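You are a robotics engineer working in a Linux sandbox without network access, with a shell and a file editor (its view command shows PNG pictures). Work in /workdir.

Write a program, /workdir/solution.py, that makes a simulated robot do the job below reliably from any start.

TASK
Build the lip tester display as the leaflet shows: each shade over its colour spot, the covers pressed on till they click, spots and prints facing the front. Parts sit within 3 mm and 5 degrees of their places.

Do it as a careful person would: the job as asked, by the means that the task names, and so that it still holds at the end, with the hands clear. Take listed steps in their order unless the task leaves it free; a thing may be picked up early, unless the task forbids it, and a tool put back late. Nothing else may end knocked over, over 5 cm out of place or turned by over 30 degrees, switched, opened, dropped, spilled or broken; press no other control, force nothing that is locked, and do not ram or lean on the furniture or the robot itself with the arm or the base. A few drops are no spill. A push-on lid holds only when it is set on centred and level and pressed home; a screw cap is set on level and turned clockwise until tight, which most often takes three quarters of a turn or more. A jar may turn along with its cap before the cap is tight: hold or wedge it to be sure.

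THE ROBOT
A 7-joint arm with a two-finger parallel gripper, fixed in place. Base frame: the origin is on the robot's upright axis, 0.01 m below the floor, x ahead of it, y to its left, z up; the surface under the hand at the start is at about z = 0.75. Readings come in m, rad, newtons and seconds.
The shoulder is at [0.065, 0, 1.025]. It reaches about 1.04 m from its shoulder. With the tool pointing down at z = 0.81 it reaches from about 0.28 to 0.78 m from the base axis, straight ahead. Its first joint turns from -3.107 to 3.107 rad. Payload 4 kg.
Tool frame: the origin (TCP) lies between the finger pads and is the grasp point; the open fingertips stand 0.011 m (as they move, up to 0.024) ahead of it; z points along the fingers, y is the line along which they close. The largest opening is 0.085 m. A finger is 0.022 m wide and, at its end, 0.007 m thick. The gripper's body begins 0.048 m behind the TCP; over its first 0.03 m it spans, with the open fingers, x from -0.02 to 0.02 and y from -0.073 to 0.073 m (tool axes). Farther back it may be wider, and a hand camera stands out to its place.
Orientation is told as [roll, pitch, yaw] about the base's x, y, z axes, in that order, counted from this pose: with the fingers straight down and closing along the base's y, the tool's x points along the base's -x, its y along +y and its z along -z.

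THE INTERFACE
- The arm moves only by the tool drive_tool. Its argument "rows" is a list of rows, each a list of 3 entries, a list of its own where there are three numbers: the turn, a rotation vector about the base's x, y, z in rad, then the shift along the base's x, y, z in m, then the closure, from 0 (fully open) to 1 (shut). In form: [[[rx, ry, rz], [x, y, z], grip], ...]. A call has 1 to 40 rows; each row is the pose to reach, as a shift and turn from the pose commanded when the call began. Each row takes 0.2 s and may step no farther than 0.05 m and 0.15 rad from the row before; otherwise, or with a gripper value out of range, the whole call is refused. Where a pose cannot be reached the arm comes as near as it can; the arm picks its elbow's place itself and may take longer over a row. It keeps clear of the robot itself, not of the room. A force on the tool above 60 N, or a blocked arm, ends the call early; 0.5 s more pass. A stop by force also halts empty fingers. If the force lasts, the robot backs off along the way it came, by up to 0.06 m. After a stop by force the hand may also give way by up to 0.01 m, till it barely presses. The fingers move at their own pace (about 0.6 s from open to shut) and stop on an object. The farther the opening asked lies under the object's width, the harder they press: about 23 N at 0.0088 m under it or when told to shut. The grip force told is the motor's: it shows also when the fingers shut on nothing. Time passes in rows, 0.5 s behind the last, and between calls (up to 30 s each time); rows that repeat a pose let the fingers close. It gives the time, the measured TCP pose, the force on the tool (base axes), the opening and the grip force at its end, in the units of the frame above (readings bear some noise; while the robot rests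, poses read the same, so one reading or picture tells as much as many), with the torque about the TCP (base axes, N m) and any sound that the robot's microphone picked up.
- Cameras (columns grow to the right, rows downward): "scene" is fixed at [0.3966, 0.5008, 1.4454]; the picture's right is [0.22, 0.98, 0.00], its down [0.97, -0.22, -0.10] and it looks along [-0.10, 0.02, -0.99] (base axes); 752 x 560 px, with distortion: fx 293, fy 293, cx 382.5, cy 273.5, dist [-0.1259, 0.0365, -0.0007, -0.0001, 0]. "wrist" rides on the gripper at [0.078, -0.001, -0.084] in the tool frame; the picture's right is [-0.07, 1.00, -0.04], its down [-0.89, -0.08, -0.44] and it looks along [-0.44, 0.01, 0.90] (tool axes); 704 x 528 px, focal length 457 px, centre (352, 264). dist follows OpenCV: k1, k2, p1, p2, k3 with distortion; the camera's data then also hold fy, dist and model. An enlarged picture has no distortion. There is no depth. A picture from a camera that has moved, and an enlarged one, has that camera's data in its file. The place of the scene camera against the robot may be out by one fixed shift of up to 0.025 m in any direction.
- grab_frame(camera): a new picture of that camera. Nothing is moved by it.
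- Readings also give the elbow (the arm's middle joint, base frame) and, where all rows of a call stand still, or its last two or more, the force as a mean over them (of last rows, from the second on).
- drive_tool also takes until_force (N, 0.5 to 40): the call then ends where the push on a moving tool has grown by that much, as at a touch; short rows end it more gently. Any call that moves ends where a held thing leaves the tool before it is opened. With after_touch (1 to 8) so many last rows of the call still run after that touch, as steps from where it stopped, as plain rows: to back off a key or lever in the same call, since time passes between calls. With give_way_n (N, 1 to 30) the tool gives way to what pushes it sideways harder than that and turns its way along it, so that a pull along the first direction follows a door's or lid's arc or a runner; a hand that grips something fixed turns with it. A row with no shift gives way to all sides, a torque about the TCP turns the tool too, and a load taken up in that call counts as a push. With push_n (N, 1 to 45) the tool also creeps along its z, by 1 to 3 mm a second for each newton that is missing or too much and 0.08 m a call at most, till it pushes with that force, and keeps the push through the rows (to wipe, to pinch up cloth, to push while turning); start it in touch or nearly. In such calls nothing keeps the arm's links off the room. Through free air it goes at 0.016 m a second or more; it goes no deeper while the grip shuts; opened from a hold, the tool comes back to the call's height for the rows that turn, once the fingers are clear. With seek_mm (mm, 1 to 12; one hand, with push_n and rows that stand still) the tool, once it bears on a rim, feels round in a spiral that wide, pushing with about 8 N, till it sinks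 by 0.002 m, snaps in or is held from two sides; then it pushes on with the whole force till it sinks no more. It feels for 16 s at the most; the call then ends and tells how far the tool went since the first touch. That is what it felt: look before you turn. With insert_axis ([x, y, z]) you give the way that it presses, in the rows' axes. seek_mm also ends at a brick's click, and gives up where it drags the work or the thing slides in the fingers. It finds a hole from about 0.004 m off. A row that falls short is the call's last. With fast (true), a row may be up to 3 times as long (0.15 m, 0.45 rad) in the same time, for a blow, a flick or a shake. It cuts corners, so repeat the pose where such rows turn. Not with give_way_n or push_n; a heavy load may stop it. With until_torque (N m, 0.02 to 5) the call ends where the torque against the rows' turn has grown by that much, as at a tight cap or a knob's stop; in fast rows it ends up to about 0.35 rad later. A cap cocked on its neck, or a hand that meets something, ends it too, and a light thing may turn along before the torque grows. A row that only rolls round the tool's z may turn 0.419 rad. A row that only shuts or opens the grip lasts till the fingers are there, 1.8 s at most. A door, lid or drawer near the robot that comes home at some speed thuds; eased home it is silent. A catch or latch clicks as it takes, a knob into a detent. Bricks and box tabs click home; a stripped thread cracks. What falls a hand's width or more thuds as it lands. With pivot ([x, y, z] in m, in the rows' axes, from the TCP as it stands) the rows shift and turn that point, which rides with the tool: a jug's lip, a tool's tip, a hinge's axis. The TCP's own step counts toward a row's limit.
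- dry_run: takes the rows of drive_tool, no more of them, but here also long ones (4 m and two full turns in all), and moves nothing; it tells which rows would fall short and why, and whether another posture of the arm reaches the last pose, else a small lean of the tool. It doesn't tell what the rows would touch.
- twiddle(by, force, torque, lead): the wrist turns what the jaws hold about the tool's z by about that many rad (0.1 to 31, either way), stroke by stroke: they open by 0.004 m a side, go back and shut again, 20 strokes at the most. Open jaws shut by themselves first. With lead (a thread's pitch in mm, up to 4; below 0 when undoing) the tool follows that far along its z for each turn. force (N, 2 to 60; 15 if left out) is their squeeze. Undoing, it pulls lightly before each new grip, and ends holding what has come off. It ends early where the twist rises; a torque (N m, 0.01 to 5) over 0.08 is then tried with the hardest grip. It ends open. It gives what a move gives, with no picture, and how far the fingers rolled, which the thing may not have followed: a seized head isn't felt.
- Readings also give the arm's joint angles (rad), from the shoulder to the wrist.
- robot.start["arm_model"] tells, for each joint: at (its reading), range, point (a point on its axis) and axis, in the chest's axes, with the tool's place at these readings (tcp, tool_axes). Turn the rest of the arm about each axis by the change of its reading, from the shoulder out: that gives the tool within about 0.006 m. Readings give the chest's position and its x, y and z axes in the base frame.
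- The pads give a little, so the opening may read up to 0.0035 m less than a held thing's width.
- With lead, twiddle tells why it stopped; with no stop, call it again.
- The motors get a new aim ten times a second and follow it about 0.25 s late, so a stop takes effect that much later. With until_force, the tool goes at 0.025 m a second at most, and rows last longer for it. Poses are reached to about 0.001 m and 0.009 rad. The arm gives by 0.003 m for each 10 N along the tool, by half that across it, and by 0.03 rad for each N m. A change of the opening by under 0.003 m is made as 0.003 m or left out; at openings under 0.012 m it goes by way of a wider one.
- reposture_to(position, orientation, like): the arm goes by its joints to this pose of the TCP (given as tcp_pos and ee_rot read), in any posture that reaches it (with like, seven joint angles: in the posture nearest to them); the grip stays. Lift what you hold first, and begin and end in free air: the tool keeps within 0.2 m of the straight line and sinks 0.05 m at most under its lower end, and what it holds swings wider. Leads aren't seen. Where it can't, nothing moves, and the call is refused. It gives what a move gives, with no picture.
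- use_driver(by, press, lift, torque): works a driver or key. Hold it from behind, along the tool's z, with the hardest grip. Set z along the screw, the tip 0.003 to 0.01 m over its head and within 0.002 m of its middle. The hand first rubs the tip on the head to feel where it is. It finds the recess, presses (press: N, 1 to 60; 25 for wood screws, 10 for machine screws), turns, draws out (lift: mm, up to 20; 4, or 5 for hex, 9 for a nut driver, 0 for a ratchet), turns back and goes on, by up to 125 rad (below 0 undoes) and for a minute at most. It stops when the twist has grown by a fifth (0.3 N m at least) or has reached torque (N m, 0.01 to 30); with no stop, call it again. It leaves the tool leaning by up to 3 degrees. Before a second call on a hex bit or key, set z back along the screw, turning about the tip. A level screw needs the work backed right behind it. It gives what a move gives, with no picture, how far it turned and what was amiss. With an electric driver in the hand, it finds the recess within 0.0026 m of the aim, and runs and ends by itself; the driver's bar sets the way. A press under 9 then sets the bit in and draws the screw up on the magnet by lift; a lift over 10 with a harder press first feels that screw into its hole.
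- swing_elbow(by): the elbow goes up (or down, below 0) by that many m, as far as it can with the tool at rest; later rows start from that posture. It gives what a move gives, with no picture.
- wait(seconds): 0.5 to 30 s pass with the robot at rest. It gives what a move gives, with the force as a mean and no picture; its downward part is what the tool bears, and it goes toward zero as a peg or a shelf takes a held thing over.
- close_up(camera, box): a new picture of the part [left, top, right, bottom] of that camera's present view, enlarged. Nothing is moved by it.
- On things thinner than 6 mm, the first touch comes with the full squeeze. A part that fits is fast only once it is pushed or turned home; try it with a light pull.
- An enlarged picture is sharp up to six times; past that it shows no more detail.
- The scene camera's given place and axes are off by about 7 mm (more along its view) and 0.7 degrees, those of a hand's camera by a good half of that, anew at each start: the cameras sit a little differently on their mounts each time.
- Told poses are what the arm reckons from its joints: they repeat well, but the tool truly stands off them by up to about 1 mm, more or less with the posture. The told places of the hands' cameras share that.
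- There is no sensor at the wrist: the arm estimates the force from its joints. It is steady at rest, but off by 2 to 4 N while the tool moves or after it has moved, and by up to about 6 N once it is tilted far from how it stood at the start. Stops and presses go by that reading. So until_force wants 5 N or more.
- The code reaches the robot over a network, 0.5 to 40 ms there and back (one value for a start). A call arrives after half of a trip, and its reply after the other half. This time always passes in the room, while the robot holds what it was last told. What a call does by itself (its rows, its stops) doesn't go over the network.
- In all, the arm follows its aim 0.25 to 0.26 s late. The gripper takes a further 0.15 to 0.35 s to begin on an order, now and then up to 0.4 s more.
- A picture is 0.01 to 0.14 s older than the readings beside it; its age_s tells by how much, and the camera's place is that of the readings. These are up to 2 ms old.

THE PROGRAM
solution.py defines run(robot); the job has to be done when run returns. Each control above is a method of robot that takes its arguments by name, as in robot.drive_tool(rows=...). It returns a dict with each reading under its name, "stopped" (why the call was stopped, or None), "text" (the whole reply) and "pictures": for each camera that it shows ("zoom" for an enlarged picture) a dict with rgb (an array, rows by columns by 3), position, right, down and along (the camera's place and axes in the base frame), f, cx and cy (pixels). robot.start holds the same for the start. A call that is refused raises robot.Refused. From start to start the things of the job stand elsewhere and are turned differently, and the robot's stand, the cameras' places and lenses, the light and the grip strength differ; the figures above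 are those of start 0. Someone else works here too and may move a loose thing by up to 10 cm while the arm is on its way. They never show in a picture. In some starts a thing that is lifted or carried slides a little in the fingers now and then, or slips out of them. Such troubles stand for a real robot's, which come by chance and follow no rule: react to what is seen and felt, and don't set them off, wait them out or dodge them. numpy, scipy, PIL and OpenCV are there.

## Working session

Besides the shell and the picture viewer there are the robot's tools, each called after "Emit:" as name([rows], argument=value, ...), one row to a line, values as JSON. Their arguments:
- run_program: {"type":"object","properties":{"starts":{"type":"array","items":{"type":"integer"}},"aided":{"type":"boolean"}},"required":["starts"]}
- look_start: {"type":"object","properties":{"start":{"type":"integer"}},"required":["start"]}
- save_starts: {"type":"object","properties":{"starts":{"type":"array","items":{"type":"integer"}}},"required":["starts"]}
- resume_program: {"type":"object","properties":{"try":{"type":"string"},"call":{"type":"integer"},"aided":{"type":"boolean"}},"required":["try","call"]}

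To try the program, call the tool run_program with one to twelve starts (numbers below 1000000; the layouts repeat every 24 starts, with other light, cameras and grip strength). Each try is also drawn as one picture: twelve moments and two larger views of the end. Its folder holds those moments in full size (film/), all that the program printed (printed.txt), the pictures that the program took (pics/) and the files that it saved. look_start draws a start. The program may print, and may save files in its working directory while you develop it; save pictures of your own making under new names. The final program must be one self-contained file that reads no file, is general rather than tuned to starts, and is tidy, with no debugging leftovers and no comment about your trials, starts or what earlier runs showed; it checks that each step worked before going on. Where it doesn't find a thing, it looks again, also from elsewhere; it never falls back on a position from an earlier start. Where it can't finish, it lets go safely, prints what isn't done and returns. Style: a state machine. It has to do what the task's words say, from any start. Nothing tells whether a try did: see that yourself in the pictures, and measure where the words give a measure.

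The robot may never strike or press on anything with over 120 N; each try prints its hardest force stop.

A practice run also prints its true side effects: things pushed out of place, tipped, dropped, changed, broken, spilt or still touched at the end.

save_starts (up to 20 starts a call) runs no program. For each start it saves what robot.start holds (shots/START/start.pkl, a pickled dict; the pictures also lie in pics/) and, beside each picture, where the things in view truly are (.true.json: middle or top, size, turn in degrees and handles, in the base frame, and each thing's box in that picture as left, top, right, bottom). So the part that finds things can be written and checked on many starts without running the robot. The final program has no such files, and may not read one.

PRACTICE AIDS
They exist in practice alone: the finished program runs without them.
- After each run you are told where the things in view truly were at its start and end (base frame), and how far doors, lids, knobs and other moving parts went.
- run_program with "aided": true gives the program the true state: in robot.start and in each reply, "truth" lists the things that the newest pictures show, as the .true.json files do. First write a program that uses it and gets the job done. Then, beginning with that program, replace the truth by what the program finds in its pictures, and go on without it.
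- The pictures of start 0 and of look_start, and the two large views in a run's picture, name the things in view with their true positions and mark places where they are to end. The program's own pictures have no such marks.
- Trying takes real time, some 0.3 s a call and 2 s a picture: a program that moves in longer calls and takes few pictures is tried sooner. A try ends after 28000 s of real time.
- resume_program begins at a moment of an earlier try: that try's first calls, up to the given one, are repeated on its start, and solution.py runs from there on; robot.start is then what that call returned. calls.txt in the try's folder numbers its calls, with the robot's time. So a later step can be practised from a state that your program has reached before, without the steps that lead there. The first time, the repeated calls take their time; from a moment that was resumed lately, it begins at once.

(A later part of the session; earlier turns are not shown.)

```bash
cd /workdir && cat src/80_job.py
```

```text
# ---------------------------------------------------------------- the job

TRIES = 12
LEEWAY = 0.041
SAG = 0.009


class Seat:
    """A place of the display: what belongs there, on which other seat's part, where, and how deep it goes in."""

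    def __init__(self, kind, below, foot, depth=0, spot=None):
        self.kind, self.below, self.foot, self.depth, self.spot = kind, below, foot, depth, spot
        self.part = None

    @property
    def filled(self):
        """The part that is there, or one as it will be."""
        return self.part or Part(self.kind, self.place.frame, self.below.filled.scale)

    @property
    def place(self):
        holder = self.below.filled
        return Place(holder, holder.seat(*self.foot), self.depth * MM * holder.scale)

    def holds(self, part):
        """Whether a part is at this seat."""
        distance, angle = apart(part.frame, self.place.frame)
        return distance < 0.004 and (between(part.axis, Z) if part.kind.tubes else angle) < 0.07

    def barred_by(self, part):
        return any(solid.distance(self.filled.skin()).min() < 0 for solid in part.solids())


def leaflet(base):
    """The seats, step by step."""
    ground = Seat(BASE, None, None)
    ground.part = base
    left, right, cup, strip, header = (Seat(kind, ground, foot) for kind, foot in BASE_SLOTS)
    low, high = Seat(LIPSTICK_BAR, ground, (0, -15, 44), 12), Seat(GLOSS_BAR, ground, (0, 31.5, 84), 12)
    lipsticks, glosses = ([Seat(kind, bar, (x, 0, 5), spot=spot) for spot, x in enumerate(POCKETS)]
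                          for kind, bar in ((LIPSTICK, low), (GLOSS, high)))
    covers = [Seat(COVER, lipstick, (0, 0, 28), 22) for lipstick in lipsticks]
    return [[left, right], [low], [high], lipsticks, glosses, covers, [cup], [strip], [header]]


class Job:
    """The state machine. Each state is a method that returns the next one."""

    def __init__(self, robot):
        self.arm = Arm(robot)
        self.scout = Scout(self.arm)
        self.scene = self.seat = self.part = self.place = self.origin = self.transfer = self.stroke = self.hover = None
        self.steps, self.tries, self.homes = [], Counter(), {}
        self.parking, self.jostled, self.misses, self.shortfall = False, False, 0, 0.0

    @property
    def seats(self):
        return list(itertools.chain(*self.steps))

    def run(self):
        state = self.survey
        while state:
            try:
                state = state()
            except (Trouble, self.arm.robot.Refused) as trouble:
                state = self.after(trouble, state)
        missing = Counter(seat.kind.name for seat in self.seats if not seat.part)
        if self.steps and not missing:
            print('The display is built.')
        else:
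            print('Not done:', ', '.join(f'{count} x {name}' for name, count in missing.items()) or 'the whole display')

    def after(self, trouble, state):
        """The state that follows a trouble."""
        print(f'{state.__name__}: {trouble}')
        self.tries[self.seat] += 5 if isinstance(trouble, Bump) else 1
        self.misses += isinstance(trouble, Bump)
        if state == self.finish:
            return None
        if self.tries[self.seat] > (TRIES if self.steps else 2):
            return self.finish
        return self.recover if self.steps else self.survey

    # ---- finding out what to do

    def survey(self):
        """Finds everything on the table."""
        scout = self.scout
        self.arm.unwind()
        scout.scene = None
        scout.views = overview = scout.survey(6 * self.tries[None])
        outlook = scout.sweep(0.58, 0.6, 0.5, np.arange(85, -15, -19))
        scout.find_base()
        scout.find_leaflets(outlook)
        scout.find_large()
        scene = self.scene = scout.scene
        tray = scene.all(TRAY)[0]
        scout.views += scout.look_over(tray.centre, 0.15, (0.0, 0.5, 0.5))
        for kind in (GLOSS, CUP, LIPSTICK, COVER):
            area = (tray.centre - 0.25, tray.centre + 0.25) if kind in (GLOSS, COVER) else WORK_AREA
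            scout.find(kind, scout.views, *area)
        scout.study_new()
        scout.find_cartons(scout.views)
        scout.views, scout.at_first = overview, [part.at(part.frame) for part in scene.parts]
        self.steps = leaflet(scene.base)
        return self.choose

    def choose(self):
        """Picks the next seat of the leaflet, and a part and a grip for it."""
        scene, self.part = self.scene, None
        if self.jostled:
            return self.resight
        for seat in self.seats:
            seat.part = seat.part if seat.part in scene.parts else None
        step = next((step for step in self.steps if not all(seat.part for seat in step)), [])
        seats = sorted((seat for seat in step if not seat.part),
                       key=lambda seat: -np.linalg.norm(seat.place.frame[:3, 3] - SHOULDER))
        self.seat = seats[0] if seats else None
        self.tries[self.seat] += 1
        if self.tries[self.seat] > TRIES:
            return self.finish
        if not seats:
            return self.tidy
        kind = self.seat.kind
        loose = [part for part in scene.all(kind) if part not in [seat.part for seat in step]]
        if len(loose) < len(seats):
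            return self.search
        self.part = next((part for part in loose if not part.known and not part.roll), None)
        if self.part:
            return self.examine
        if kind is STRIP and self.plan_rack_pull() or kind is LIPSTICK and len(seats) == 4 and self.plan_base_pull(np.inf):
            return self.slide
        pairs = self.matches(seats, loose)
        for seat, part in pairs:
            if seat.holds(part):
                self.seat, self.part, part.holder = seat, part, seat.below.part
                return self.press if part.kind is COVER else self.check
        pairs = [(seat, part) for seat, part in pairs if not any(seat.barred_by(p) for p in loose if p is not part)]
        if self.plan_direct(seats, pairs) or self.plan_regrip(pairs) or kind is PANEL and self.plan_swap(step, loose[0]):
            self.part = self.transfer.part
            return self.approach
        if kind in (CUP, STRIP, HEADER) and self.plan_base_pull(5):
            return self.slide
        low = [part for part in loose if not part.upright or part.kind in BARS]
        self.stroke = first_of(plan_drag(part, scene.obstacles([part])) for part in low)
        if self.stroke:
            return self.drag
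        print(f'choose: no grip brings a {kind.name} to its place')
        return self.search

    def examine(self):
        """Looks again at the parts whose shade or front is in doubt."""
        for part in [part for part in self.scene.all(self.seat.kind) if not part.known]:
            self.part = part
            if not self.scout.inspect(part):
                raise Trouble(f'the {part.kind.name} is not where it was')
            self.scout.study(part)
        return self.choose

    def matches(self, seats, loose):
        """The pairs of a seat and a part that may go there: a shade goes over its spot."""
        if self.seat.spot is None:
            return list(itertools.product(seats, loose))
        bar = self.seat.below.part
        if bar.colour is None:
            self.scout.study(bar)
        if bar.colour is None:
            raise Trouble('the spots cannot be seen')
        order, clearness = pair_shades([bar.colour[seat.spot] for seat in seats], [part.colour for part in loose])
        if clearness < 0.35 and self.tries[self.seat] < 4:
            for part in loose:
                part.known = False
            raise Trouble('the shades are hard to tell')
        return [(seat, loose[index]) for seat, index in zip(seats, order)]

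    def transfer_of(self, part, start, goal):
        plan = plan_transfer(part.at(start), goal, self.scene.obstacles([part]), self.scene.floor)
        return plan and plan._replace(part=part)

    def plan_direct(self, seats, pairs):
        for seat in seats:
            plans = [self.transfer_of(part, part.frame, seat.place.frame) for other, part in pairs if other is seat]
            if any(plans):
                self.seat, self.place, self.parking = seat, seat.place, False
                self.transfer = min(filter(None, plans), key=lambda plan: plan.cost)
                return True
        return False

    def plan_regrip(self, pairs):
        """Plans to put a part down, once or twice, so that it can then be taken with a grip that suits its seat."""
        for seat, part in pairs:
            stops = self.scene.stops(part) + self.scene.stands(part)
            firsts = {stop: self.transfer_of(part, part.frame, stop.frame) for stop in stops}
            lasts = {stop: any(firsts.values()) and self.transfer_of(part, stop.frame, seat.place.frame)
                     for stop in stops}
            costs = {(a, b): firsts[a].cost + lasts[b].cost + HOPELESS * (a is not b)
                     for a, b in itertools.product(stops, stops) if firsts[a] and lasts[b]}
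            for a, b in sorted(costs, key=costs.get):
                if a is b or self.transfer_of(part, a.frame, b.frame):
                    self.transfer, self.place, self.parking = firsts[a], a, True
                    return True
        return False

    def plan_swap(self, step, part):
        """Plans to move a seated part on to the free seat, if the loose one can then get to the seat that it leaves."""
        scene = self.scene
        pairs = [(self.seat, seat.part) for seat in step
                 if seat.part and plan_transfer(part, seat.place.frame, scene.obstacles([part, seat.part]), scene.floor)]
        return self.plan_direct([self.seat], pairs)

    # ---- making room

    def strayed(self, holder, motion=np.eye(4)):
        """Whether a holder, after this motion, is too far from where it belongs."""
        distance, angle = apart(motion @ holder.frame, self.homes.get(holder, holder.frame))
        return distance > LEEWAY or angle > 0.4

    def plan_nearer(self, holder, handles, demands, steps, penalty):
        """Plans a slide of a holder toward the arm, if that makes the demands easier to meet."""
        def drawback(motion):
            return reach_drawback(demands, motion) + (penalty if self.strayed(holder, motion) else 0)

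        sides = [np.sign(handle.frame[:2, 1] @ (handle.centre - SHOULDER)[:2]) for handle in handles]
        self.stroke = first_of(plan_slide(holder, handle, side, drawback, steps, self.scene)
                               for handle, side in zip(handles, sides))
        return self.stroke

    def plan_rack_pull(self):
        """Plans a slide that brings the cards in the rack well within reach."""
        scene, rack = self.scene, self.scene.rack
        demands = [pick_demand(part, seat.place.frame, scene.obstacles(scene.group(rack)))
                   for seat in self.seats for part in scene.group(rack) if part.kind is seat.kind]
        handles = [part for part in scene.group(rack) if part.kind is STRIP and part.upright]
        return self.plan_nearer(rack, handles, demands, 28, 2.5)

    def plan_base_pull(self, penalty):
        """Plans a slide of the base, if one of its last seats would be out of reach."""
        scene, last = self.scene, [seat for seat in self.seats if seat.kind in (CUP, STRIP, HEADER) and not seat.part]
        built = [scene.base] + [seat.filled for seat in self.seats if seat not in last]
        demands = [seat_demand(seat.filled, [solid for part in built for solid in part.solids()]) for seat in last]
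        return (reach_drawback(demands, pose(0.012 * level(heading(scene.base.centre)))) >= HOPELESS
                and self.plan_nearer(scene.base, [scene.base, *scene.all(LIPSTICK_BAR)], demands, 4, penalty))

    def slide(self):
        """Slides a holder a short way with the sides of the open fingers, and looks where it got to."""
        arm, holder, frames = self.arm, self.stroke.holder, self.stroke.frames[:9]
        arm.opening = SLIDE_GAP
        self.scout.travel(shifted(frames[0], Z * HOVER))
        if self.scout.glance(holder, 0.4, 0.003) is not None:
            self.homes.setdefault(holder, holder.frame)
            self.hover, give = arm.frame, unit((frames[-1] - frames[0])[:3, 3]) * 0.006
            arm.line_to(frames[0], 0.005, until_force=8)
            if apart(arm.frame, frames[0])[0] < 0.005:
                arm.line_to(shifted(frames[-1], give), 0.004, until_force=25)
                arm.shift(-give, 0.004)
                reached = min(frames, key=lambda frame: apart(frame, arm.frame))
                self.scene.move(holder, reached @ inverse(frames[0]) @ holder.frame)
            self.rise()
        self.scout.follow(holder, self.scout.look_over(holder.centre, 0.14, (0.3, 0.5)))
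        return self.choose

    def drag(self):
        """Draws a part away from its neighbours with the fingertips on its top."""
        arm, (self.part, top, shift, travel) = self.arm, self.stroke
        arm.opening = 0
        self.scout.travel(shifted(top, Z * 0.035))
        if self.scout.glance(self.part, 0.4) is not None:
            self.hover = arm.frame
            arm.line_to(shifted(top, -Z * 0.006), 0.002, until_force=6)
            if apart(arm.frame, top)[0] < 0.004:
                pressed = shifted(arm.frame, -Z * 0.0025)
                arm.drive([shifted(pressed, shift * max(share, 0)) for share in np.linspace(-0.2, 1, 17)])
                self.scene.move(self.part, shifted(self.part.frame, travel))
            self.rise()
        return self.review

    def tidy(self):
        """Pushes the rack back if it was pulled far, and looks the finished display over."""
        scene, rack = self.scene, self.scene.rack
        if self.strayed(rack):
            def drawback(motion):
                return np.linalg.norm(np.divide(apart(motion @ rack.frame, self.homes[rack]), (0.01, 0.1)))

            side = np.sign(rack.frame[:3, 1] @ (rack.frame - self.homes[rack])[:3, 3])
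            self.stroke = plan_slide(rack, rack, side, drawback, 28, scene)
            if self.stroke:
                return self.slide
            print('tidy: the rack cannot be pushed back')
        self.resight()
        return self.finish if all(seat.part in scene.parts for seat in self.seats) else self.choose

    # ---- bringing a part to its place

    def approach(self):
        """Hovers over the part and makes sure of its place."""
        _, part, grip, pick, _ = self.transfer
        self.arm.opening = opening_at(pick, grip.width, self.scene.obstacles([part]))
        self.scout.travel(shifted(pick, Z * HOVER))
        seen = self.scout.glance(part, 0.5)
        if seen is None:
            raise Trouble(f'the {part.kind.name} is not where it was')
        if part.kind is STRIP:
            seen = self.scout.mid_slot(seen)
        self.transfer = self.transfer._replace(pick=seen @ inverse(part.frame) @ pick)
        part.frame = seen
        return self.pick

    def pick(self):
        _, part, grip, pick, _ = self.transfer
        arm, opening, self.hover = self.arm, self.arm.opening, shifted(pick, Z * HOVER)
        arm.line_to(self.hover, 0.005)
        arm.line_to(pick, 0.005, until_force=8)
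        if apart(arm.frame, pick)[0] > 0.003:
            raise Trouble(f'the fingers met something on their way to the {part.kind.name}')
        if self.tries[self.seat] < 4 and self.scout.glance(part, 0.45 if part.kind in CARDS else 0.65) is None:
            raise Trouble(f'the {part.kind.name} is not between the fingers')
        arm.open_to(0)
        if not -0.004 < arm.gap - grip.width < 0.0025 or arm.gap < 0.001:
            arm.open_to(opening)
            raise Trouble(f'the fingers did not close on the {part.kind.name}')
        self.origin, self.misses = self.scene.lift(part), 0
        for seat in self.seats:
            seat.part = None if seat.part is part else seat.part
        self.scout.held, self.scout.held_gap, part.frame = part, arm.gap, arm.frame @ inverse(grip.frame)
        if not part.upright:
            self.scout.moving(arm.shift, way_out(part, grip, self.scene.obstacles([part])) + Z * 0.004, 0.003)
        self.rise()
        wary = self.origin.holder and self.tries[self.seat] < 8
        return self.put_back if wary and self.scout.glance(self.origin.holder, 0.35, 0.004) is None else self.carry

    def put_back(self):
        """Sets a part down again that has wedged and brought its holder up with it."""
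        print(f'pick: the {self.origin.holder.kind.name} has moved with the {self.part.kind.name}')
        self.place, self.parking, self.hover = self.origin, True, self.arm.frame
        self.scout.moving(self.arm.line_to, self.transfer.pick, 0.003, until_force=20)
        return self.release

    def carry(self):
        """Takes the part over its place."""
        part, grip = self.transfer.part, self.transfer.grip
        cost, release = plan_release(part, grip, self.place.frame, self.scene.obstacles([part]), least=-0.0005)
        if not np.isfinite(cost):
            self.misses += 1
            raise Trouble(f'the {part.kind.name} cannot be set down as it is held')
        self.transfer = self.transfer._replace(release=inverse(self.place.frame) @ release)
        self.scout.travel(shifted(release @ grip.frame, Z * HOVER))
        return self.align

    def align(self):
        """Looks at the place once more, and at a tube that was turned up, which a slide would have put askew."""
        part, holder, target = self.part, self.place.holder, self.place.frame @ self.transfer.release
        turned_up = part.kind.tubes and self.origin.frame[2, 2] < 0.9
        wary = not self.misses and self.tries[self.seat] < 4
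        seen = holder and self.scout.glance(holder, 0.42, 0.003, sure=0.64)
        if seen is not None:
            target = seen @ inverse(holder.frame) @ target
        elif holder and wary:
            self.misses += 1
            raise Trouble(f'the {holder.kind.name} is not seen where it was')
        if turned_up and wary and firmness(part, self.scout.snap()) < 0.4:
            self.misses += 1
            raise Trouble(f'the {part.kind.name} has slid in the fingers')
        self.transfer = self.transfer._replace(release=target)
        return self.insert

    def insert(self):
        """Lowers the part till it bears. If that is early, it is on the rim or has sagged: it feels for the opening."""
        part, target, arm, move = self.transfer.part, self.transfer.release, self.arm, self.scout.moving
        home = target @ inverse(part.frame) @ arm.frame
        leaning, self.hover = between(target[:3, 2], self.place.frame[:3, 2]) > 0.05, shifted(home, Z * HOVER)
        depth = 0.005 if leaning else self.place.depth
        arm.sounds.clear()
        move(arm.line_to, shifted(self.hover, -Z * 0.005), 0.005)
        if move(arm.line_to, shifted(home, Z * (depth + 0.004)), 0.005, until_force=8):
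            move(arm.line_to, shifted(home, -Z * (0 if leaning else 0.009)), 0.002, until_force=10 if depth else 6)
        if depth and (arm.frame - home)[2, 3] > 0.003:
            move(arm.shift, Z * ((home - arm.frame)[2, 3] - (0 if leaning else 0.009)), 0.002, until_force=14)
        if depth and max(depth - 0.004, 0.003) < (arm.frame - home)[2, 3] < depth + SAG:
            self.jostled = True
            move(arm.seek)
        self.shortfall = (arm.frame - home)[2, 3]
        if self.shortfall > (HOVER if self.parking and self.misses else max(depth - 0.004, SAG)):
            raise Trouble(f'the {part.kind.name} does not go into its place')
        return self.release

    def release(self):
        """Lets go. The tall header first comes to rest between the barely open fingers."""
        part, arm, width = self.part, self.arm, self.transfer.grip.width
        self.scout.held, part.frame, part.holder = None, self.place.frame, self.place.holder
        if part.kind is HEADER:
            arm.open_to(width + 0.0037)
            arm.rest(6)
            arm.shift(Z * 0.035, 0.002)
        else:
            arm.open_to(min(width + 0.009, opening_at(arm.frame, width, self.scene.obstacles([part]))))
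        self.rise()
        return self.review if self.parking else {COVER: self.press, HEADER: self.straighten}.get(part.kind, self.check)

    def straighten(self):
        """If the header has come to lean in its slot, it is pinched upright and let go once more."""
        arm, home = self.arm, self.transfer.release @ self.transfer.grip.frame
        arm.rest(3)
        seen = self.scout.glance(self.part, 0.6)
        self.tries[self.part] += 1
        if seen is None or between(seen[:3, 2], Z) < 0.021 or self.tries[self.part] > 8:
            return self.check
        arm.opening, self.hover = 0.032, arm.frame
        arm.line_to(shifted(home, Z * HOVER), 0.005)
        arm.line_to(shifted(home, Z * 0.003), 0.005, until_force=8)
        arm.open_to(0)
        return self.release

    def press(self):
        """Presses a cover home with the shut fingertips, unless it has clicked already."""
        cover, arm = self.part, self.arm
        if 'snap' in arm.sounds:
            return self.check
        top = plan_press(cover, self.scene.obstacles([cover, cover.holder]))
        if top is None:
            raise Trouble('the fingertips cannot get onto the cover')
        arm.opening = 0
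        self.scout.travel(shifted(top, Z * 0.035))
        if self.scout.glance(cover, 0.45) is None and not self.scout.inspect(cover):
            raise Trouble('the cover is not on its lipstick')
        self.scout.travel(shifted(top, Z * 0.02))
        self.hover, rest = shifted(top, Z * 0.04), arm.force[2]
        arm.line_to(shifted(top, -Z * 0.006), 0.003, until_force=8)
        pushed = 0.0
        while 'snap' not in arm.sounds and arm.force[2] - rest < 45 and pushed < 0.04 and (arm.frame - top)[2, 3] > -0.004:
            arm.shift(-Z * 0.004, 0.0021)
            pushed += 0.004
        home = 'snap' in arm.sounds or abs((arm.frame - top)[2, 3] + 0.001) < 0.0015 and self.tries[self.seat] > 2
        arm.shift(Z * pushed, 0.008)
        self.rise()
        if not home:
            raise Trouble('the cover did not click')
        return self.check

    def check(self):
        """Looks whether the part sits in its place, from more sides if there is any doubt."""
        part, scout = self.part, self.scout
        plain = self.shortfall < 0.003 and scout.refit(part, [scout.snap()]).match > 0.7
        if not plain and not (scout.inspect(part) and self.seat.holds(part)):
            part.frame = self.seat.place.frame
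            raise Trouble(f'the {part.kind.name} does not sit in its place')
        if part.kind in BARS and part.colour is None:
            scout.study(part)
        self.seat.part = part if self.seat.holds(part) else None
        self.arm.sounds.clear()
        return self.choose

    def rise(self):
        """Goes straight back up from among the things."""
        hover, self.hover = self.hover, None
        if hover is not None:
            self.scout.moving(self.arm.shift, Z * (hover - self.arm.frame)[2, 3], 0.009)

    # ---- after a trouble

    def recover(self):
        """Gets the hand clear. What it holds is tried again, and then put down for a new grip."""
        scout = self.scout
        self.rise()
        if not scout.held:
            return self.review
        self.misses, self.jostled = self.misses + 1, True
        if self.misses > 1:
            places = [self.origin] + self.scene.stops(scout.held)
            self.place, self.parking = places[(self.misses // 2 - 1) % len(places)], True
        return self.carry

    def review(self):
        """Looks again round the part that was last handled."""
        scout, scene, part = self.scout, self.scene, self.part
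        self.arm.opening = OPEN
        if part:
            views = scout.look_over(part.centre, 0.17, (0.0, 0.5, 0.5))
            scout.review(views)
            if part in scene.parts and not (scout.inspect(part) and (part.holder or part.match > 0.7)):
                scene.miss(part)
            for kind in STOCK:
                scout.find(kind, views, part.centre - 0.3, part.centre + 0.3)
            scout.study_new()
        return self.choose

    def resight(self):
        """Looks from above and from the front whether the display has moved or lost a part."""
        scout, base = self.scout, self.scene.base
        self.arm.opening, self.jostled = OPEN, False
        front = np.array([base.point(x, y, z) for x in range(-90, 91, 30) for y, z in ((-66, 40), (-36, 53), (9, 93))])
        scout.review(scout.look_over(base.centre, 0.16, (0.2, 0.5))
                     + scout.look_round(front, (0.85,), facing=-base.frame[:3, 1]))
        return self.choose

    def search(self):
        """Looks over the whole table for what is missing."""
        self.arm.opening, tries = OPEN, self.tries[self.seat]
        self.tries[self.seat] += 2
        views = self.scout.survey(3 * (1 + tries % 4))
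        self.scout.review(views)
        for seat in self.seats:
            if seat.kind is self.seat.kind and not any(seat.barred_by(part) for part in self.scene.all(seat.kind)):
                part = seat.filled
                part.holder = seat.below.part
                self.scout.confirm(part, 0.65)
        for kind in STOCK:
            self.scout.find(kind, views, *WORK_AREA, sure=max(0.72 - 0.015 * tries, 0.64))
        self.scout.find_cartons(views)
        self.scout.study_new()
        return self.choose

    def finish(self):
        """Sets down what is still held where it was taken, and lifts the hand clear."""
        self.rise()
        if self.scout.held:
            pick, width = self.transfer.pick, self.transfer.grip.width
            with suppress(Trouble):
                self.scout.travel(shifted(pick, Z * HOVER))
            self.hover = self.arm.frame
            self.arm.shift(Z * (self.scene.floor - self.arm.frame[2, 3]), 0.004, until_force=6)
            self.arm.open_to(width + 0.009)
            self.scout.held = None
            self.rise()
        self.scout.travel(frames_of(np.array([[0.7, 0.45, 0.4, 0, 0, 0]]))[0])


def run(robot):
    Job(robot).run()
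```

```bash
cd /workdir && cat src/10_head.py src/50_plan.py
```

```text
"""Builds the lip tester display.

The wrist camera finds the parts by fitting edge models of the kit, a planner chooses grasps that are in reach
and clear of everything seen, and each part is felt into its seat. A state machine runs the leaflet's steps.
Lengths are in metres, except in the kit's drawings, which are in millimetres at nominal size.
Poses are 4 x 4 matrices in the base frame.
"""
import itertools
from collections import Counter, namedtuple
from contextlib import suppress
from functools import lru_cache, partial

import cv2
import numpy as np
from numpy.linalg import inv as inverse
from scipy.cluster.hierarchy import fclusterdata
from scipy.optimize import linear_sum_assignment
from scipy.spatial.transform import Rotation

X, Y, Z = np.eye(3)
MM = 0.001
QUARTER = np.pi / 2


class Trouble(Exception):
    """A step did not work out."""


class Bump(Trouble):
    """The hand met something on a way that was thought free."""


def first_of(options):
    return next(filter(None, options), None)


# ---------------------------------------------------------------- geometry

def unit(v):
    v = np.asarray(v, float)
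    return v / np.maximum(np.linalg.norm(v, axis=-1, keepdims=True), 1e-12)


def wrap(angle):
    return (angle + np.pi) % (2 * np.pi) - np.pi


def heading(v):
    return np.arctan2(v[1], v[0])


def level(angle):
    """The level unit vector with this heading."""
    return np.array([np.cos(angle), np.sin(angle), 0.0])


def between(a, b):
    return np.arccos(np.clip(unit(a) @ unit(b), -1, 1))


def turn(rotvec):
    return cv2.Rodrigues(np.asarray(rotvec, float))[0]


def rotvec_of(matrix):
    return Rotation.from_matrix(matrix[:3, :3]).as_rotvec()


def pose(position=(0, 0, 0), axes=np.eye(3)):
    result = np.eye(4)
    result[:3, :3], result[:3, 3] = axes, position
    return result


def apply(frame, points):
    return np.asarray(points, float) @ frame[:3, :3].T + frame[:3, 3]


def shifted(frame, shift):
    return pose(frame[:3, 3] + shift, frame[:3, :3])


def turned(frame, rotvec, pivot):
    rotation = turn(rotvec)
    return pose(pivot + rotation @ (frame[:3, 3] - pivot), rotation @ frame[:3, :3])


def swing(a, b):
    """The smallest rotation vector that takes direction a to direction b."""
    return unit(np.cross(a, b)) * between(a, b)


def apart(a, b):
    """Distance and angle between two poses."""
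    cosine = (np.sum(a[:3, :3] * b[:3, :3]) - 1) / 2
    return np.linalg.norm(a[:3, 3] - b[:3, 3]), np.arccos(np.clip(cosine, -1, 1))


class Solid:
    """A box, or a cylinder about its own z."""

    def __init__(self, frame, half, round_=False):
        self.frame, self.half, self.round = frame, np.asarray(half, float), round_
        self.centre, self.radius = frame[:3, 3], np.linalg.norm(half)

    def moved(self, frame):
        return Solid(frame @ self.frame, self.half, self.round)

    def distance(self, points):
        """Signed distance of points from the surface."""
        q = np.abs((points - self.centre) @ self.frame[:3, :3])
        if self.round:
            q = np.stack([np.hypot(q[..., 0], q[..., 1]), q[..., 2]], -1) - self.half[1:]
        else:
            q = q - self.half
        return np.linalg.norm(np.maximum(q, 0), axis=-1) + np.minimum(q.max(-1), 0)

    def hides(self, points, eye, grow):
        """Which points have this solid, grown by a margin, between them and the eye."""
        half = self.half + grow
        start = (points - self.centre) @ self.frame[:3, :3]
        way = (eye - points) @ self.frame[:3, :3] + 1e-12
        a, b = (-half - start) / way, (half - start) / way
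        enter, leave = np.minimum(a, b), np.maximum(a, b)
        if self.round:
            square = (way[:, :2] ** 2).sum(1)
            middle = -(start[:, :2] * way[:, :2]).sum(1) / square
            spread = middle ** 2 - ((start[:, :2] ** 2).sum(1) - half[0] ** 2) / square
            spread = np.sign(spread) * np.sqrt(np.abs(spread))
            enter[:, 0], leave[:, 0] = middle - spread, middle + spread
        return np.maximum(enter.max(1), 0) < np.minimum(leave.min(1), 1)

    def surface(self, step):
        """Points all over the surface, about a step apart."""
        axes = [np.linspace(-1, 1, int(np.ceil(2 * h / step)) + 1) for h in self.half]
        grid = np.stack(np.meshgrid(*axes), -1).reshape(-1, 3)
        grid = grid[np.abs(grid).max(1) == 1]
        if self.round:
            grid[:, :2] = unit(grid[:, :2]) * np.abs(grid[:, :2]).max(1, keepdims=True)
        return apply(self.frame, grid * self.half)


def box(x, y, z, round_=False):
    """A solid from its spans in mm; a single number stands for a span to both sides."""
    spans = np.array([(-s, s) if np.isscalar(s) else sorted(s) for s in (x, y, z)], float) * MM
    return Solid(pose(spans.mean(1)), (spans[:, 1] - spans[:, 0]) / 2, round_)


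def rod(radius, low, high):
    return box(radius, radius, (low, high), True)
# ---------------------------------------------------------------- reach and room

SHOULDER = np.array([0.06, 0.0, 1.025])
UPPER_ARM, FOREARM, HAND_LENGTH = 0.421, 0.314, 0.31
DOWN = np.diag([-1.0, 1.0, -1.0])
LOOSE_HEIGHT = 0.1


def turns(rotvecs):
    return Rotation.from_rotvec(rotvecs).as_matrix()


def stances_of(frames):
    """Tool poses as the wrist's bearing, radius and height from the shoulder, the tool's lean (2) and its twist."""
    wrist = frames[:, :3, 3] - HAND_LENGTH * frames[:, :3, 2] - SHOULDER
    bearing = heading(wrist.T)
    local = turns(-np.outer(bearing, Z)) @ frames[:, :3, :3]
    lean = unit(np.cross(-Z, local[:, :, 2])) * np.arccos(np.clip(-local[:, 2:, 2], -1, 1))
    twist = heading((turns(-lean) @ local)[:, :, 0].T)
    return np.c_[bearing, np.hypot(wrist[:, 0], wrist[:, 1]), wrist[:, 2], lean[:, :2], twist]


def frames_of(stances):
    frames, bearing = np.tile(np.eye(4), (len(stances), 1, 1)), turns(stances[:, :1] * Z)
    frames[:, :3, :3] = bearing @ turns(stances[:, 3:] * [1, 1, 0]) @ turns((stances[:, 5:] + np.pi) * Z) @ DOWN
    frames[:, :3, 3] = (SHOULDER + bearing[:, :, 0] * stances[:, 1:2] + stances[:, 2:3] * Z
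                        + HAND_LENGTH * frames[:, :3, 2])
    return frames


def forearms(frames):
    """The wrists' places and the forearms' directions, with the elbow up."""
    wrist = frames[:, :3, 3] - HAND_LENGTH * frames[:, :3, 2]
    span, out = np.linalg.norm(wrist - SHOULDER, axis=1, keepdims=True), unit(wrist - SHOULDER)
    cosine = np.clip((FOREARM ** 2 + span ** 2 - UPPER_ARM ** 2) / (2 * FOREARM * span), -1, 1)
    return wrist, cosine * out - np.sqrt(1 - cosine ** 2) * unit(Z - out[:, 2:] * out)


def strain(frames):
    """How near to its limits the arm comes at each pose: 0 is at ease, infinity is out of reach."""
    bearing, radius, height, _, _, twist = stances_of(frames).T
    forearm = forearms(frames)[1]
    in_tool = np.einsum('nij,ni->nj', frames[:, :3, :3], forearm)
    sideways = np.c_[-np.sin(bearing), np.cos(bearing), 0 * bearing]
    roll = np.arctan2((frames[:, :3, 2] * sideways).sum(1), (frames[:, :3, 2] * np.cross(sideways, forearm)).sum(1))
    bend = np.arccos(np.clip(in_tool[:, 2], -1, 1))
    last_joint = twist + wrap(heading(in_tool.T) - twist)
    limits = [(np.hypot(radius, height), 0.69, 0.729), (radius, 0.28, 0.2), (height, -0.02, -0.12),
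              (np.abs(bearing), 1.45, 1.85), (bend, 1.7, 1.95), (bend, 0.4, 0.12), (np.abs(roll), 0.7, 1.9),
              (np.abs(last_joint), 2.1, 2.8)]
    excess = np.array([np.maximum((value - easy) / (limit - easy), 0) for value, easy, limit in limits])
    return np.where(excess.max(0) > 1, np.inf, (excess ** 2).sum(0) + 0.05 * np.abs(twist))


class Hand:
    """Points all over the hand at one opening, with the solids that it holds, in the tool frame."""

    def __init__(self, gap, held=()):
        fingers = finger_solids(gap)
        groups = [(fingers[:4], 0.005, 0.0), (fingers[4:], 0.007, 0.001), (HAND_BODY, 0.012, 0.004), (held, 0.008, 0.0)]
        pieces = [(solid, solid.surface(step), margin) for solids, step, margin in groups for solid in solids]
        self.centres = np.array([solid.centre for solid, _, _ in pieces])
        self.radii = np.array([solid.radius + margin for solid, _, margin in pieces])
        self.points = np.vstack([points for _, points, _ in pieces])
        self.piece = np.repeat(np.arange(len(pieces)), [len(points) for _, points, _ in pieces])
        self.margins = np.array([margin for _, _, margin in pieces])[self.piece]

    def lowest(self, frame):
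        return apply(frame, self.points)[:, 2].min()

    def room(self, frames, solids, enough):
        """How far hand and forearm keep from the solids at each pose, counted up to what is enough."""
        axes, origins = frames[:, :3, :3].transpose(0, 2, 1), frames[:, None, :3, 3]
        wrist, forearm = forearms(frames)
        arm = wrist[:, None] - forearm[:, None] * np.linspace(0, 0.25, 6)[:, None]
        balls = np.hstack([arm, self.centres @ axes + origins])
        points, room = self.points @ axes + origins, np.full(len(frames), enough)
        for solid in solids:
            distance = solid.distance(balls)
            room = np.minimum(room, distance[:, :6].min(1) - 0.065)
            near = (distance[:, 6:] - self.radii < room[:, None]) & (room[:, None] > -0.005)
            if near.any():
                which, point = np.nonzero(near[:, self.piece])
                np.minimum.at(room, which, solid.distance(points[which, point]) - self.margins[point])
        return room


empty_hand = lru_cache(64)(Hand)


def rows_along(stances, pace):
    """Poses a row apart through the stances: gently at the start, at the end and near the robot's own pole."""
    fine = np.vstack([np.linspace(a, b, 20) for a, b in zip(stances, stances[1:])])
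    frames = frames_of(fine)
    steps = [max(np.divide(apart(a, b), (0.044, 0.13))) / pace for a, b in zip(frames, frames[1:])]
    progress = np.r_[0, np.cumsum(steps * np.interp(fine[1:, 0], (1.35, 1.6), (1, 2)))]
    count = int(progress[-1]) + 3
    speed = np.minimum(np.minimum(np.arange(count), np.arange(count)[::-1]) + 1, 3)
    marks = np.cumsum(speed) / speed.sum() * progress[-1]
    return frames_of(np.array([np.interp(marks, progress, column) for column in fine.T]).T)


def raised(stance, height):
    height = min(height, 0.55)
    return np.r_[stance[0], min(stance[1], np.sqrt(0.72 ** 2 - height ** 2)), height, stance[3:]]


def route(start, goal, hand, solids, floor):
    """Stances that lead from one pose to another in reach and clear of everything, or None."""
    frames = np.array([start, goal])
    ends, room = stances_of(frames), hand.room(frames, solids, 0.02)

    def free(way):
        path = rows_along(way, 0.5)
        away = np.linalg.norm(path[:, None, :3, 3] - frames[:, :3, 3], axis=2)
        needed = np.minimum((np.minimum(room - 0.002, 0.01) + 0.05 * away).min(1), 0.018)
        return (np.isfinite(strain(path)[away[:, 0] > 0.02]).all()
                and all((hand.room(path[i::3], solids, 0.02) >= needed[i::3]).all() for i in range(3)))

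    def climb(end):
        top = np.r_[min(end[0], 1.4), 0.46, 0.5, 0, 0, np.clip(end[5], -2.6, 2.6)]
        steps = np.random.default_rng(0).normal(size=(80, 6)) * [0.2, 0.08, 0.08, 0.15, 0.2, 0.2]
        exits = (raised(end + step, end[2] + step[2] + 0.08) for step in steps * np.linspace(0, 1.5, 80)[:, None])
        return next((way for way in ([end, exit_, top] for exit_ in exits) if free(way)), None)

    if np.linalg.norm((start - goal)[:2, 3]) < 0.03 and apart(start, goal)[1] < 0.3 and free(ends):
        return list(ends)
    least = ends[:, 2] + np.maximum([floor + LOOSE_HEIGHT - hand.lowest(frame) for frame in frames], 0)
    for height in np.arange(min(least.min(), 0.5), 0.56, 0.04):
        way = [ends[0], *[raised(end, max(own, height)) for end, own in zip(ends, least)], ends[1]]
        if free(way):
            return way
    up = climb(ends[0])
    down = up and climb(ends[1])
    return down and up + down[::-1]


# ---------------------------------------------------------------- grasps

HOVER = 0.055
SPINS = np.array([pose(axes=turn(Z * angle)) for angle in np.radians(np.arange(0, 360, 15))])
TILTS = np.radians([0] + [side * tilt for tilt in (5, 10, 16, 24, 32, 40, 48, 56, 64) for side in (-1, 1)])

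# Where a kind may be held: the closing axis, the width, places (x, y), heights of the fingertips' lowest corner
# (the best first) and a cost.
HOLDS = {
    PANEL: [(Y, 47, [(0, 21.5)], (52, 60), 0.0), (X, 8, [(0, 18)], (54, 64), 0.1)],
    HEADER: [(Y, 5, [(0, 0)], (170, 180), 0.0), (Y, 5, [(-25, 0), (25, 0)], (170, 180), 0.8)],
    STRIP: [(Y, 4, [(x, 0) for x in (0, -20, 20, -40, 40, -48, -54, -59)], (24, 27, 30), 0.0)],
    LIPSTICK: [(Y, 21, [(0, 0)], (16, 18.5, 21, 5, -5), 0.0)],
    GLOSS: [(Y, 18, [(0, 0)], (52, 62, 36, 20), 0.0)],
    COVER: [(Y, 21, [(0, 0)], (24, 31, 14, 3, -6), 0.0)],
    CUP: [(Y, 28, [(0, 0)], (28, 34, 40, 14), 0.0)],
    **{bar: [(Y, 38, [(x, 0) for x in (0, -20, 20, -40, 40, -60, 60)], (2.5,), 0.0)] for bar in BARS},
}
LEANS = {STRIP: (X * 0.13, X * 0.16, X * 0.19), CUP: (Y * 0.13, Y * -0.13)}

# A pose of the tool in a part's frame, the part's width there and how awkward it is.
Grip = namedtuple('Grip', 'frame width cost')


def tilted_tool(closing, tilt):
    ahead = turn(closing * tilt) @ -Z
    return np.c_[np.cross(closing, ahead), closing, ahead]


def holds_on(part):
    """The frame within the part in which its holds are told, and these. A rolled block is held across as it lies."""
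    if not part.roll:
        return np.eye(4), HOLDS[part.kind]
    block, axes = part.kind.solids[0], turn(X * part.roll)
    _, width, height = np.abs(block.half @ axes) * 2 / MM
    return (pose((block.centre - axes[:, 2] * height / 2 * MM) * part.scale, axes),
            [(Y, width, [(x, 0) for x in (0, -20, 20, -40, 40)], (max(height / 8, height - 26),), 0.0)])


def grips_on(part):
    (rest, holds), from_top = holds_on(part), part.upright or part.roll
    bites, tilts = (0.006,) if part.kind in BARS else (0.01,), TILTS
    if not from_top:
        bites, tilts = (0.008, 0.004, 0.0), np.r_[TILTS, np.radians([-110, -90, -75, 75, 90, 110])]
    for axis, width, places, lows, cost in holds:
        width, sides = width * MM * part.scale, (1,) if part.kind.tubes else (1, -1)
        for place, (rank, low), tilt, side, bite in itertools.product(places, enumerate(lows), tilts, sides, bites):
            axes = tilted_tool(axis * side, tilt)
            pad = np.r_[place, low] * MM * part.scale + Z * (bite * np.cos(tilt) + 0.011 * abs(np.sin(tilt)))
            slant = abs(tilt) if from_top else abs(abs(tilt) - QUARTER) / 2
            yield Grip(rest @ pose(pad - axes[:, 2] * (tip_reach(width) - bite), axes), width,
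                       cost + 0.2 * rank + slant + slant ** 2 + (place[0] / 50) ** 2 + 40 * (bites[0] - bite))


def ease(frames):
    """The strain of going straight down to each pose."""
    return np.maximum(strain(frames), strain(pose(Z * HOVER) @ frames))


def crowding(frames, hand, solids, least=0.0008):
    """How tight it is for the hand at each pose; infinite where it would touch something."""
    room, around = hand.room(frames, solids, 0.003), hand.room(pose(Z * 0.008) @ frames, solids, 0.01)
    return np.where(room < least, np.inf, (1 - room / 0.003) ** 2 + (1 - around / 0.01) ** 2)


def pose_costs(frames, hand, solids, **options):
    """How awkward it is to go straight down to each pose; infinite where it cannot be done."""
    costs = ease(frames)
    reached = np.isfinite(costs)
    if reached.any():
        costs[reached] += crowding(frames[reached], hand, solids, **options)
    return costs


def spun(kind, frame):
    """The poses of a part that come to the same: a round one may be turned about its axis."""
    return frame @ (SPINS if kind.tubes else SPINS[:1])


def releases(part, seat):
    """The poses in which a part may be let go at a seat. Some may lean in their opening's mouth and slide home."""
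    leaning = [seat @ pose(Z * 0.011 * part.scale, turn(lean)) for lean in LEANS.get(part.kind, ())]
    return np.vstack([spun(part.kind, frame) for frame in (seat, *leaning)])


def opening_at(frame, width, solids):
    """The widest opening about a part at which the fingers keep clear."""
    gaps = [width + extra for extra in (0.016, 0.012, 0.009, 0.006)]
    rooms = [empty_hand(gap).room(shifted(frame, Z * 0.002)[None], solids, 0.004)[0] for gap in gaps]
    return next(gap for gap, room in zip(gaps, rooms) if room >= min(max(rooms) - 0.0003, (gap - width) / 3))


Transfer = namedtuple('Transfer', 'cost part grip pick release')


def hand_with(part, grip):
    return Hand(grip.width, part.at(inverse(grip.frame)).solids())


def plan_release(part, grip, seat, solids, **options):
    """The cost and pose of the best way to let a part go at a seat."""
    frames = releases(part, seat)
    costs = pose_costs(frames @ grip.frame, empty_hand(grip.width + 0.006), solids, **options)
    costs += 3 * np.linalg.norm(frames[:, :3, 2] - seat[:3, 2], axis=1)
    return costs.min(), frames[costs.argmin()]


def plan_transfer(part, seat, solids, floor):
    """The least awkward transfer of a part to a seat among the solids, or None."""
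    grips, found = list(grips_on(part)), []
    bounds = np.array([grip.cost for grip in grips])
    for frames in (spun(part.kind, part.frame), releases(part, seat)):
        bounds += ease(np.vstack([frames @ grip.frame for grip in grips])).reshape(len(grips), -1).min(1)
    for index in np.argsort(bounds):
        if bounds[index] >= min([transfer.cost + 0.2 for transfer in found], default=np.inf):
            break
        grip = grips[index]
        picks, hand = spun(part.kind, part.frame) @ grip.frame, empty_hand(grip.width + 0.006)
        if hand.room(picks[:1], part.solids(), 0.003)[0] > 0.001:
            costs = pose_costs(picks, hand, solids)
            cost, release = plan_release(part, grip, seat, solids) if np.isfinite(costs).any() else (np.inf, None)
            if np.isfinite(cost):
                found.append(Transfer(grip.cost + costs.min() + cost, part, grip, picks[costs.argmin()], release))
    for transfer in sorted(found, key=lambda transfer: transfer.cost)[:6]:
        ends = pose(Z * HOVER) @ [transfer.pick, transfer.release @ transfer.grip.frame]
        if route(*ends, hand_with(part, transfer.grip), solids, floor):
            return transfer
    return None


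def way_out(part, grip, solids):
    """The shortest level shift after which a held part rises clear of the solids."""
    hand, skin = empty_hand(grip.width), part.skin() + Z * 0.003
    column = np.vstack([skin + Z * rise for rise in np.arange(0.006, HOVER, 0.006)])

    def clear(shift):
        steps = np.linspace(0.25, 1, 4)[:, None] * shift
        points = np.vstack([column + shift, *(skin + step for step in steps)])
        frames = np.array([shifted(part.frame @ grip.frame, step + Z * 0.003) for step in steps])
        return min(solid.distance(points).min() for solid in solids) > 0 and hand.room(frames, solids, 0.003).min() > 0

    shifts = [0 * Z] + [level(angle) * length for length in (0.01, 0.02, 0.03, 0.04) for angle in np.arange(24) * np.pi / 12]
    return next((shift for shift in shifts if clear(shift) and clear(0.7 * shift)), shifts[0])


def touches(point):
    """Tool poses in which the shut fingertips rest on a point, and how awkward each is."""
    frames = []
    for tilt in np.linspace(-0.3, 0.3, 7):
        axes = tilted_tool(Y, tilt)
        corner = np.array([-0.009 * np.sign(round(axes[2, 0], 6)), 0, tip_reach(0)])
        frames.append(pose(point) @ SPINS @ pose(-axes @ corner, axes))
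    frames = np.vstack(frames)
    return frames, 30 * (1 + frames[:, 2, 2])


def plan_press(part, solids):
    """The pose in which the shut fingertips rest on the top of a standing tube, or None."""
    frames, costs = touches(part.point(0, 0, part.kind.height / MM))
    costs += pose_costs(frames, empty_hand(0), solids)
    return frames[costs.argmin()] if np.isfinite(costs).any() else None


# The tool's pose on top of a part, the shift of the fingertips and that of the part.
Drag = namedtuple('Drag', 'part frame shift travel')


def plan_drag(part, solids):
    """The drag with the fingertips that gets a part clearest of its neighbours, or None. A lying tube rolls."""
    skin, hand = part.skin(), empty_hand(0)

    def room(travel):
        distance = np.min([solid.distance(skin + travel) for solid in solids[:-1]], axis=0).clip(None, 0.05)
        return distance.min() + distance.mean() - 0.3 * max(np.linalg.norm((part.centre + travel)[:2]), 0.68)

    shifts = [0.026 * level(angle) for angle in np.radians(np.arange(0, 360, 15))]
    travels = [(shift + part.axis * (shift @ part.axis)) / 2 if part.kind.tubes else shift for shift in shifts]
    frames, costs = touches(np.r_[part.centre[:2], skin[:, 2].max()])
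    costs += pose_costs(frames, hand, solids)
    for shift, travel in sorted(zip(shifts, travels), key=lambda pair: -room(pair[1])):
        total = costs + pose_costs(pose(shift) @ frames, hand, solids) - np.abs(frames[:, :3, 0] @ unit(shift))
        if room(travel) > room(0) + 0.002 and np.isfinite(total).any():
            return Drag(part, frames[total.argmin()], shift, travel)
    return None


# ---------------------------------------------------------------- sliding a holder

SLIDE_GAP, SLIDE_STEP = 0.072, 0.01
HOPELESS = 10

# The tool's poses, a step apart, with the sides of its open fingers against a holder or a part in it.
Slide = namedtuple('Slide', 'holder frames')


def finger_rests(part, side):
    """Tool poses with both open fingers just clear of the front (-1) or the back (1) of a part."""
    _, depth, height = part.kind.solids[0].half * part.scale
    for flip, tilt in itertools.product((1, -1), np.radians(np.arange(-36, 37, 6))):
        axes = tilted_tool(X * flip, tilt)
        outward = axes[:, 0] * np.sign(axes[1, 0] * side)
        hooked = axes[1, 2] * side > 0
        bite = 0.012 if hooked else 0.008
        corner = np.array([0, side * (depth + 0.003 + hooked * bite * abs(np.tan(tilt))), 2 * height - bite])
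        yield part.frame @ pose(corner + 0.011 * outward - tip_reach(SLIDE_GAP) * axes[:, 2], axes)


def plan_slide(holder, handle, side, drawback, steps, scene):
    """The best slide of a holder by one side of a handle, or None if none is worth it.

    The drawback is a function of the holder's motion. Paths are arcs along which two fingers push without slipping.
    """
    others, hand, found = scene.obstacles(scene.group(holder)), empty_hand(SLIDE_GAP), []
    skin, ahead = holder.skin()[::3], -side * handle.frame[:3, 1]

    def room(motion):
        return min(solid.distance(apply(motion, skin)).min() for solid in others[:-1])

    needed = min(room(np.eye(4)) - 0.001, 0.015)
    for skew, curve in itertools.product((0, -0.2, 0.2, -0.4, 0.4), (0, -1.2, 1.2, -2.4, 2.4)):
        step = shifted(turned(np.eye(4), Z * curve * SLIDE_STEP, holder.centre), turn(Z * skew) @ ahead * SLIDE_STEP)
        path = [np.eye(4)]
        while len(path) <= steps and room(path[-1] @ step) > needed:
            path = path + [path[-1] @ step]
            found.append((drawback(path[-1]) + 0.5 + 0.04 * len(path) * (1 + abs(skew) + abs(curve) / 6), path))
    rests = np.array(list(finger_rests(handle, side)))
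    first = pose_costs(rests, hand, scene.obstacles()) + 2 * (1 + rests[:, 2, 2])
    for cost, path in sorted(found, key=lambda entry: entry[0])[:40]:
        costs = first + pose_costs(path[-1] @ rests, hand, others)
        if cost < drawback(np.eye(4)) and np.isfinite(costs).any():
            return Slide(holder, np.array(path) @ rests[costs.argmin()])
    return None


def reach_drawback(demands, motion):
    """Each demand is tool poses that ride with a holder and their costs; one pose of each has to be in reach."""
    return sum(np.min(costs + ease(motion @ frames), initial=HOPELESS) for frames, costs in demands)


def pick_demand(part, seat, solids):
    grips = list(grips_on(part))
    return (np.array([part.frame @ grip.frame for grip in grips]),
            np.array([grip.cost + plan_release(part, grip, seat, solids)[0] for grip in grips]))


def seat_demand(part, solids):
    grips = [grip for grip in grips_on(part) if grip.cost < 2.5]
    frames = np.vstack([releases(part, part.frame) @ grip.frame for grip in grips])
    costs = np.repeat([grip.cost for grip in grips], len(frames) // len(grips))
    return frames, costs + crowding(frames, empty_hand(grips[0].width + 0.006), solids)
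```

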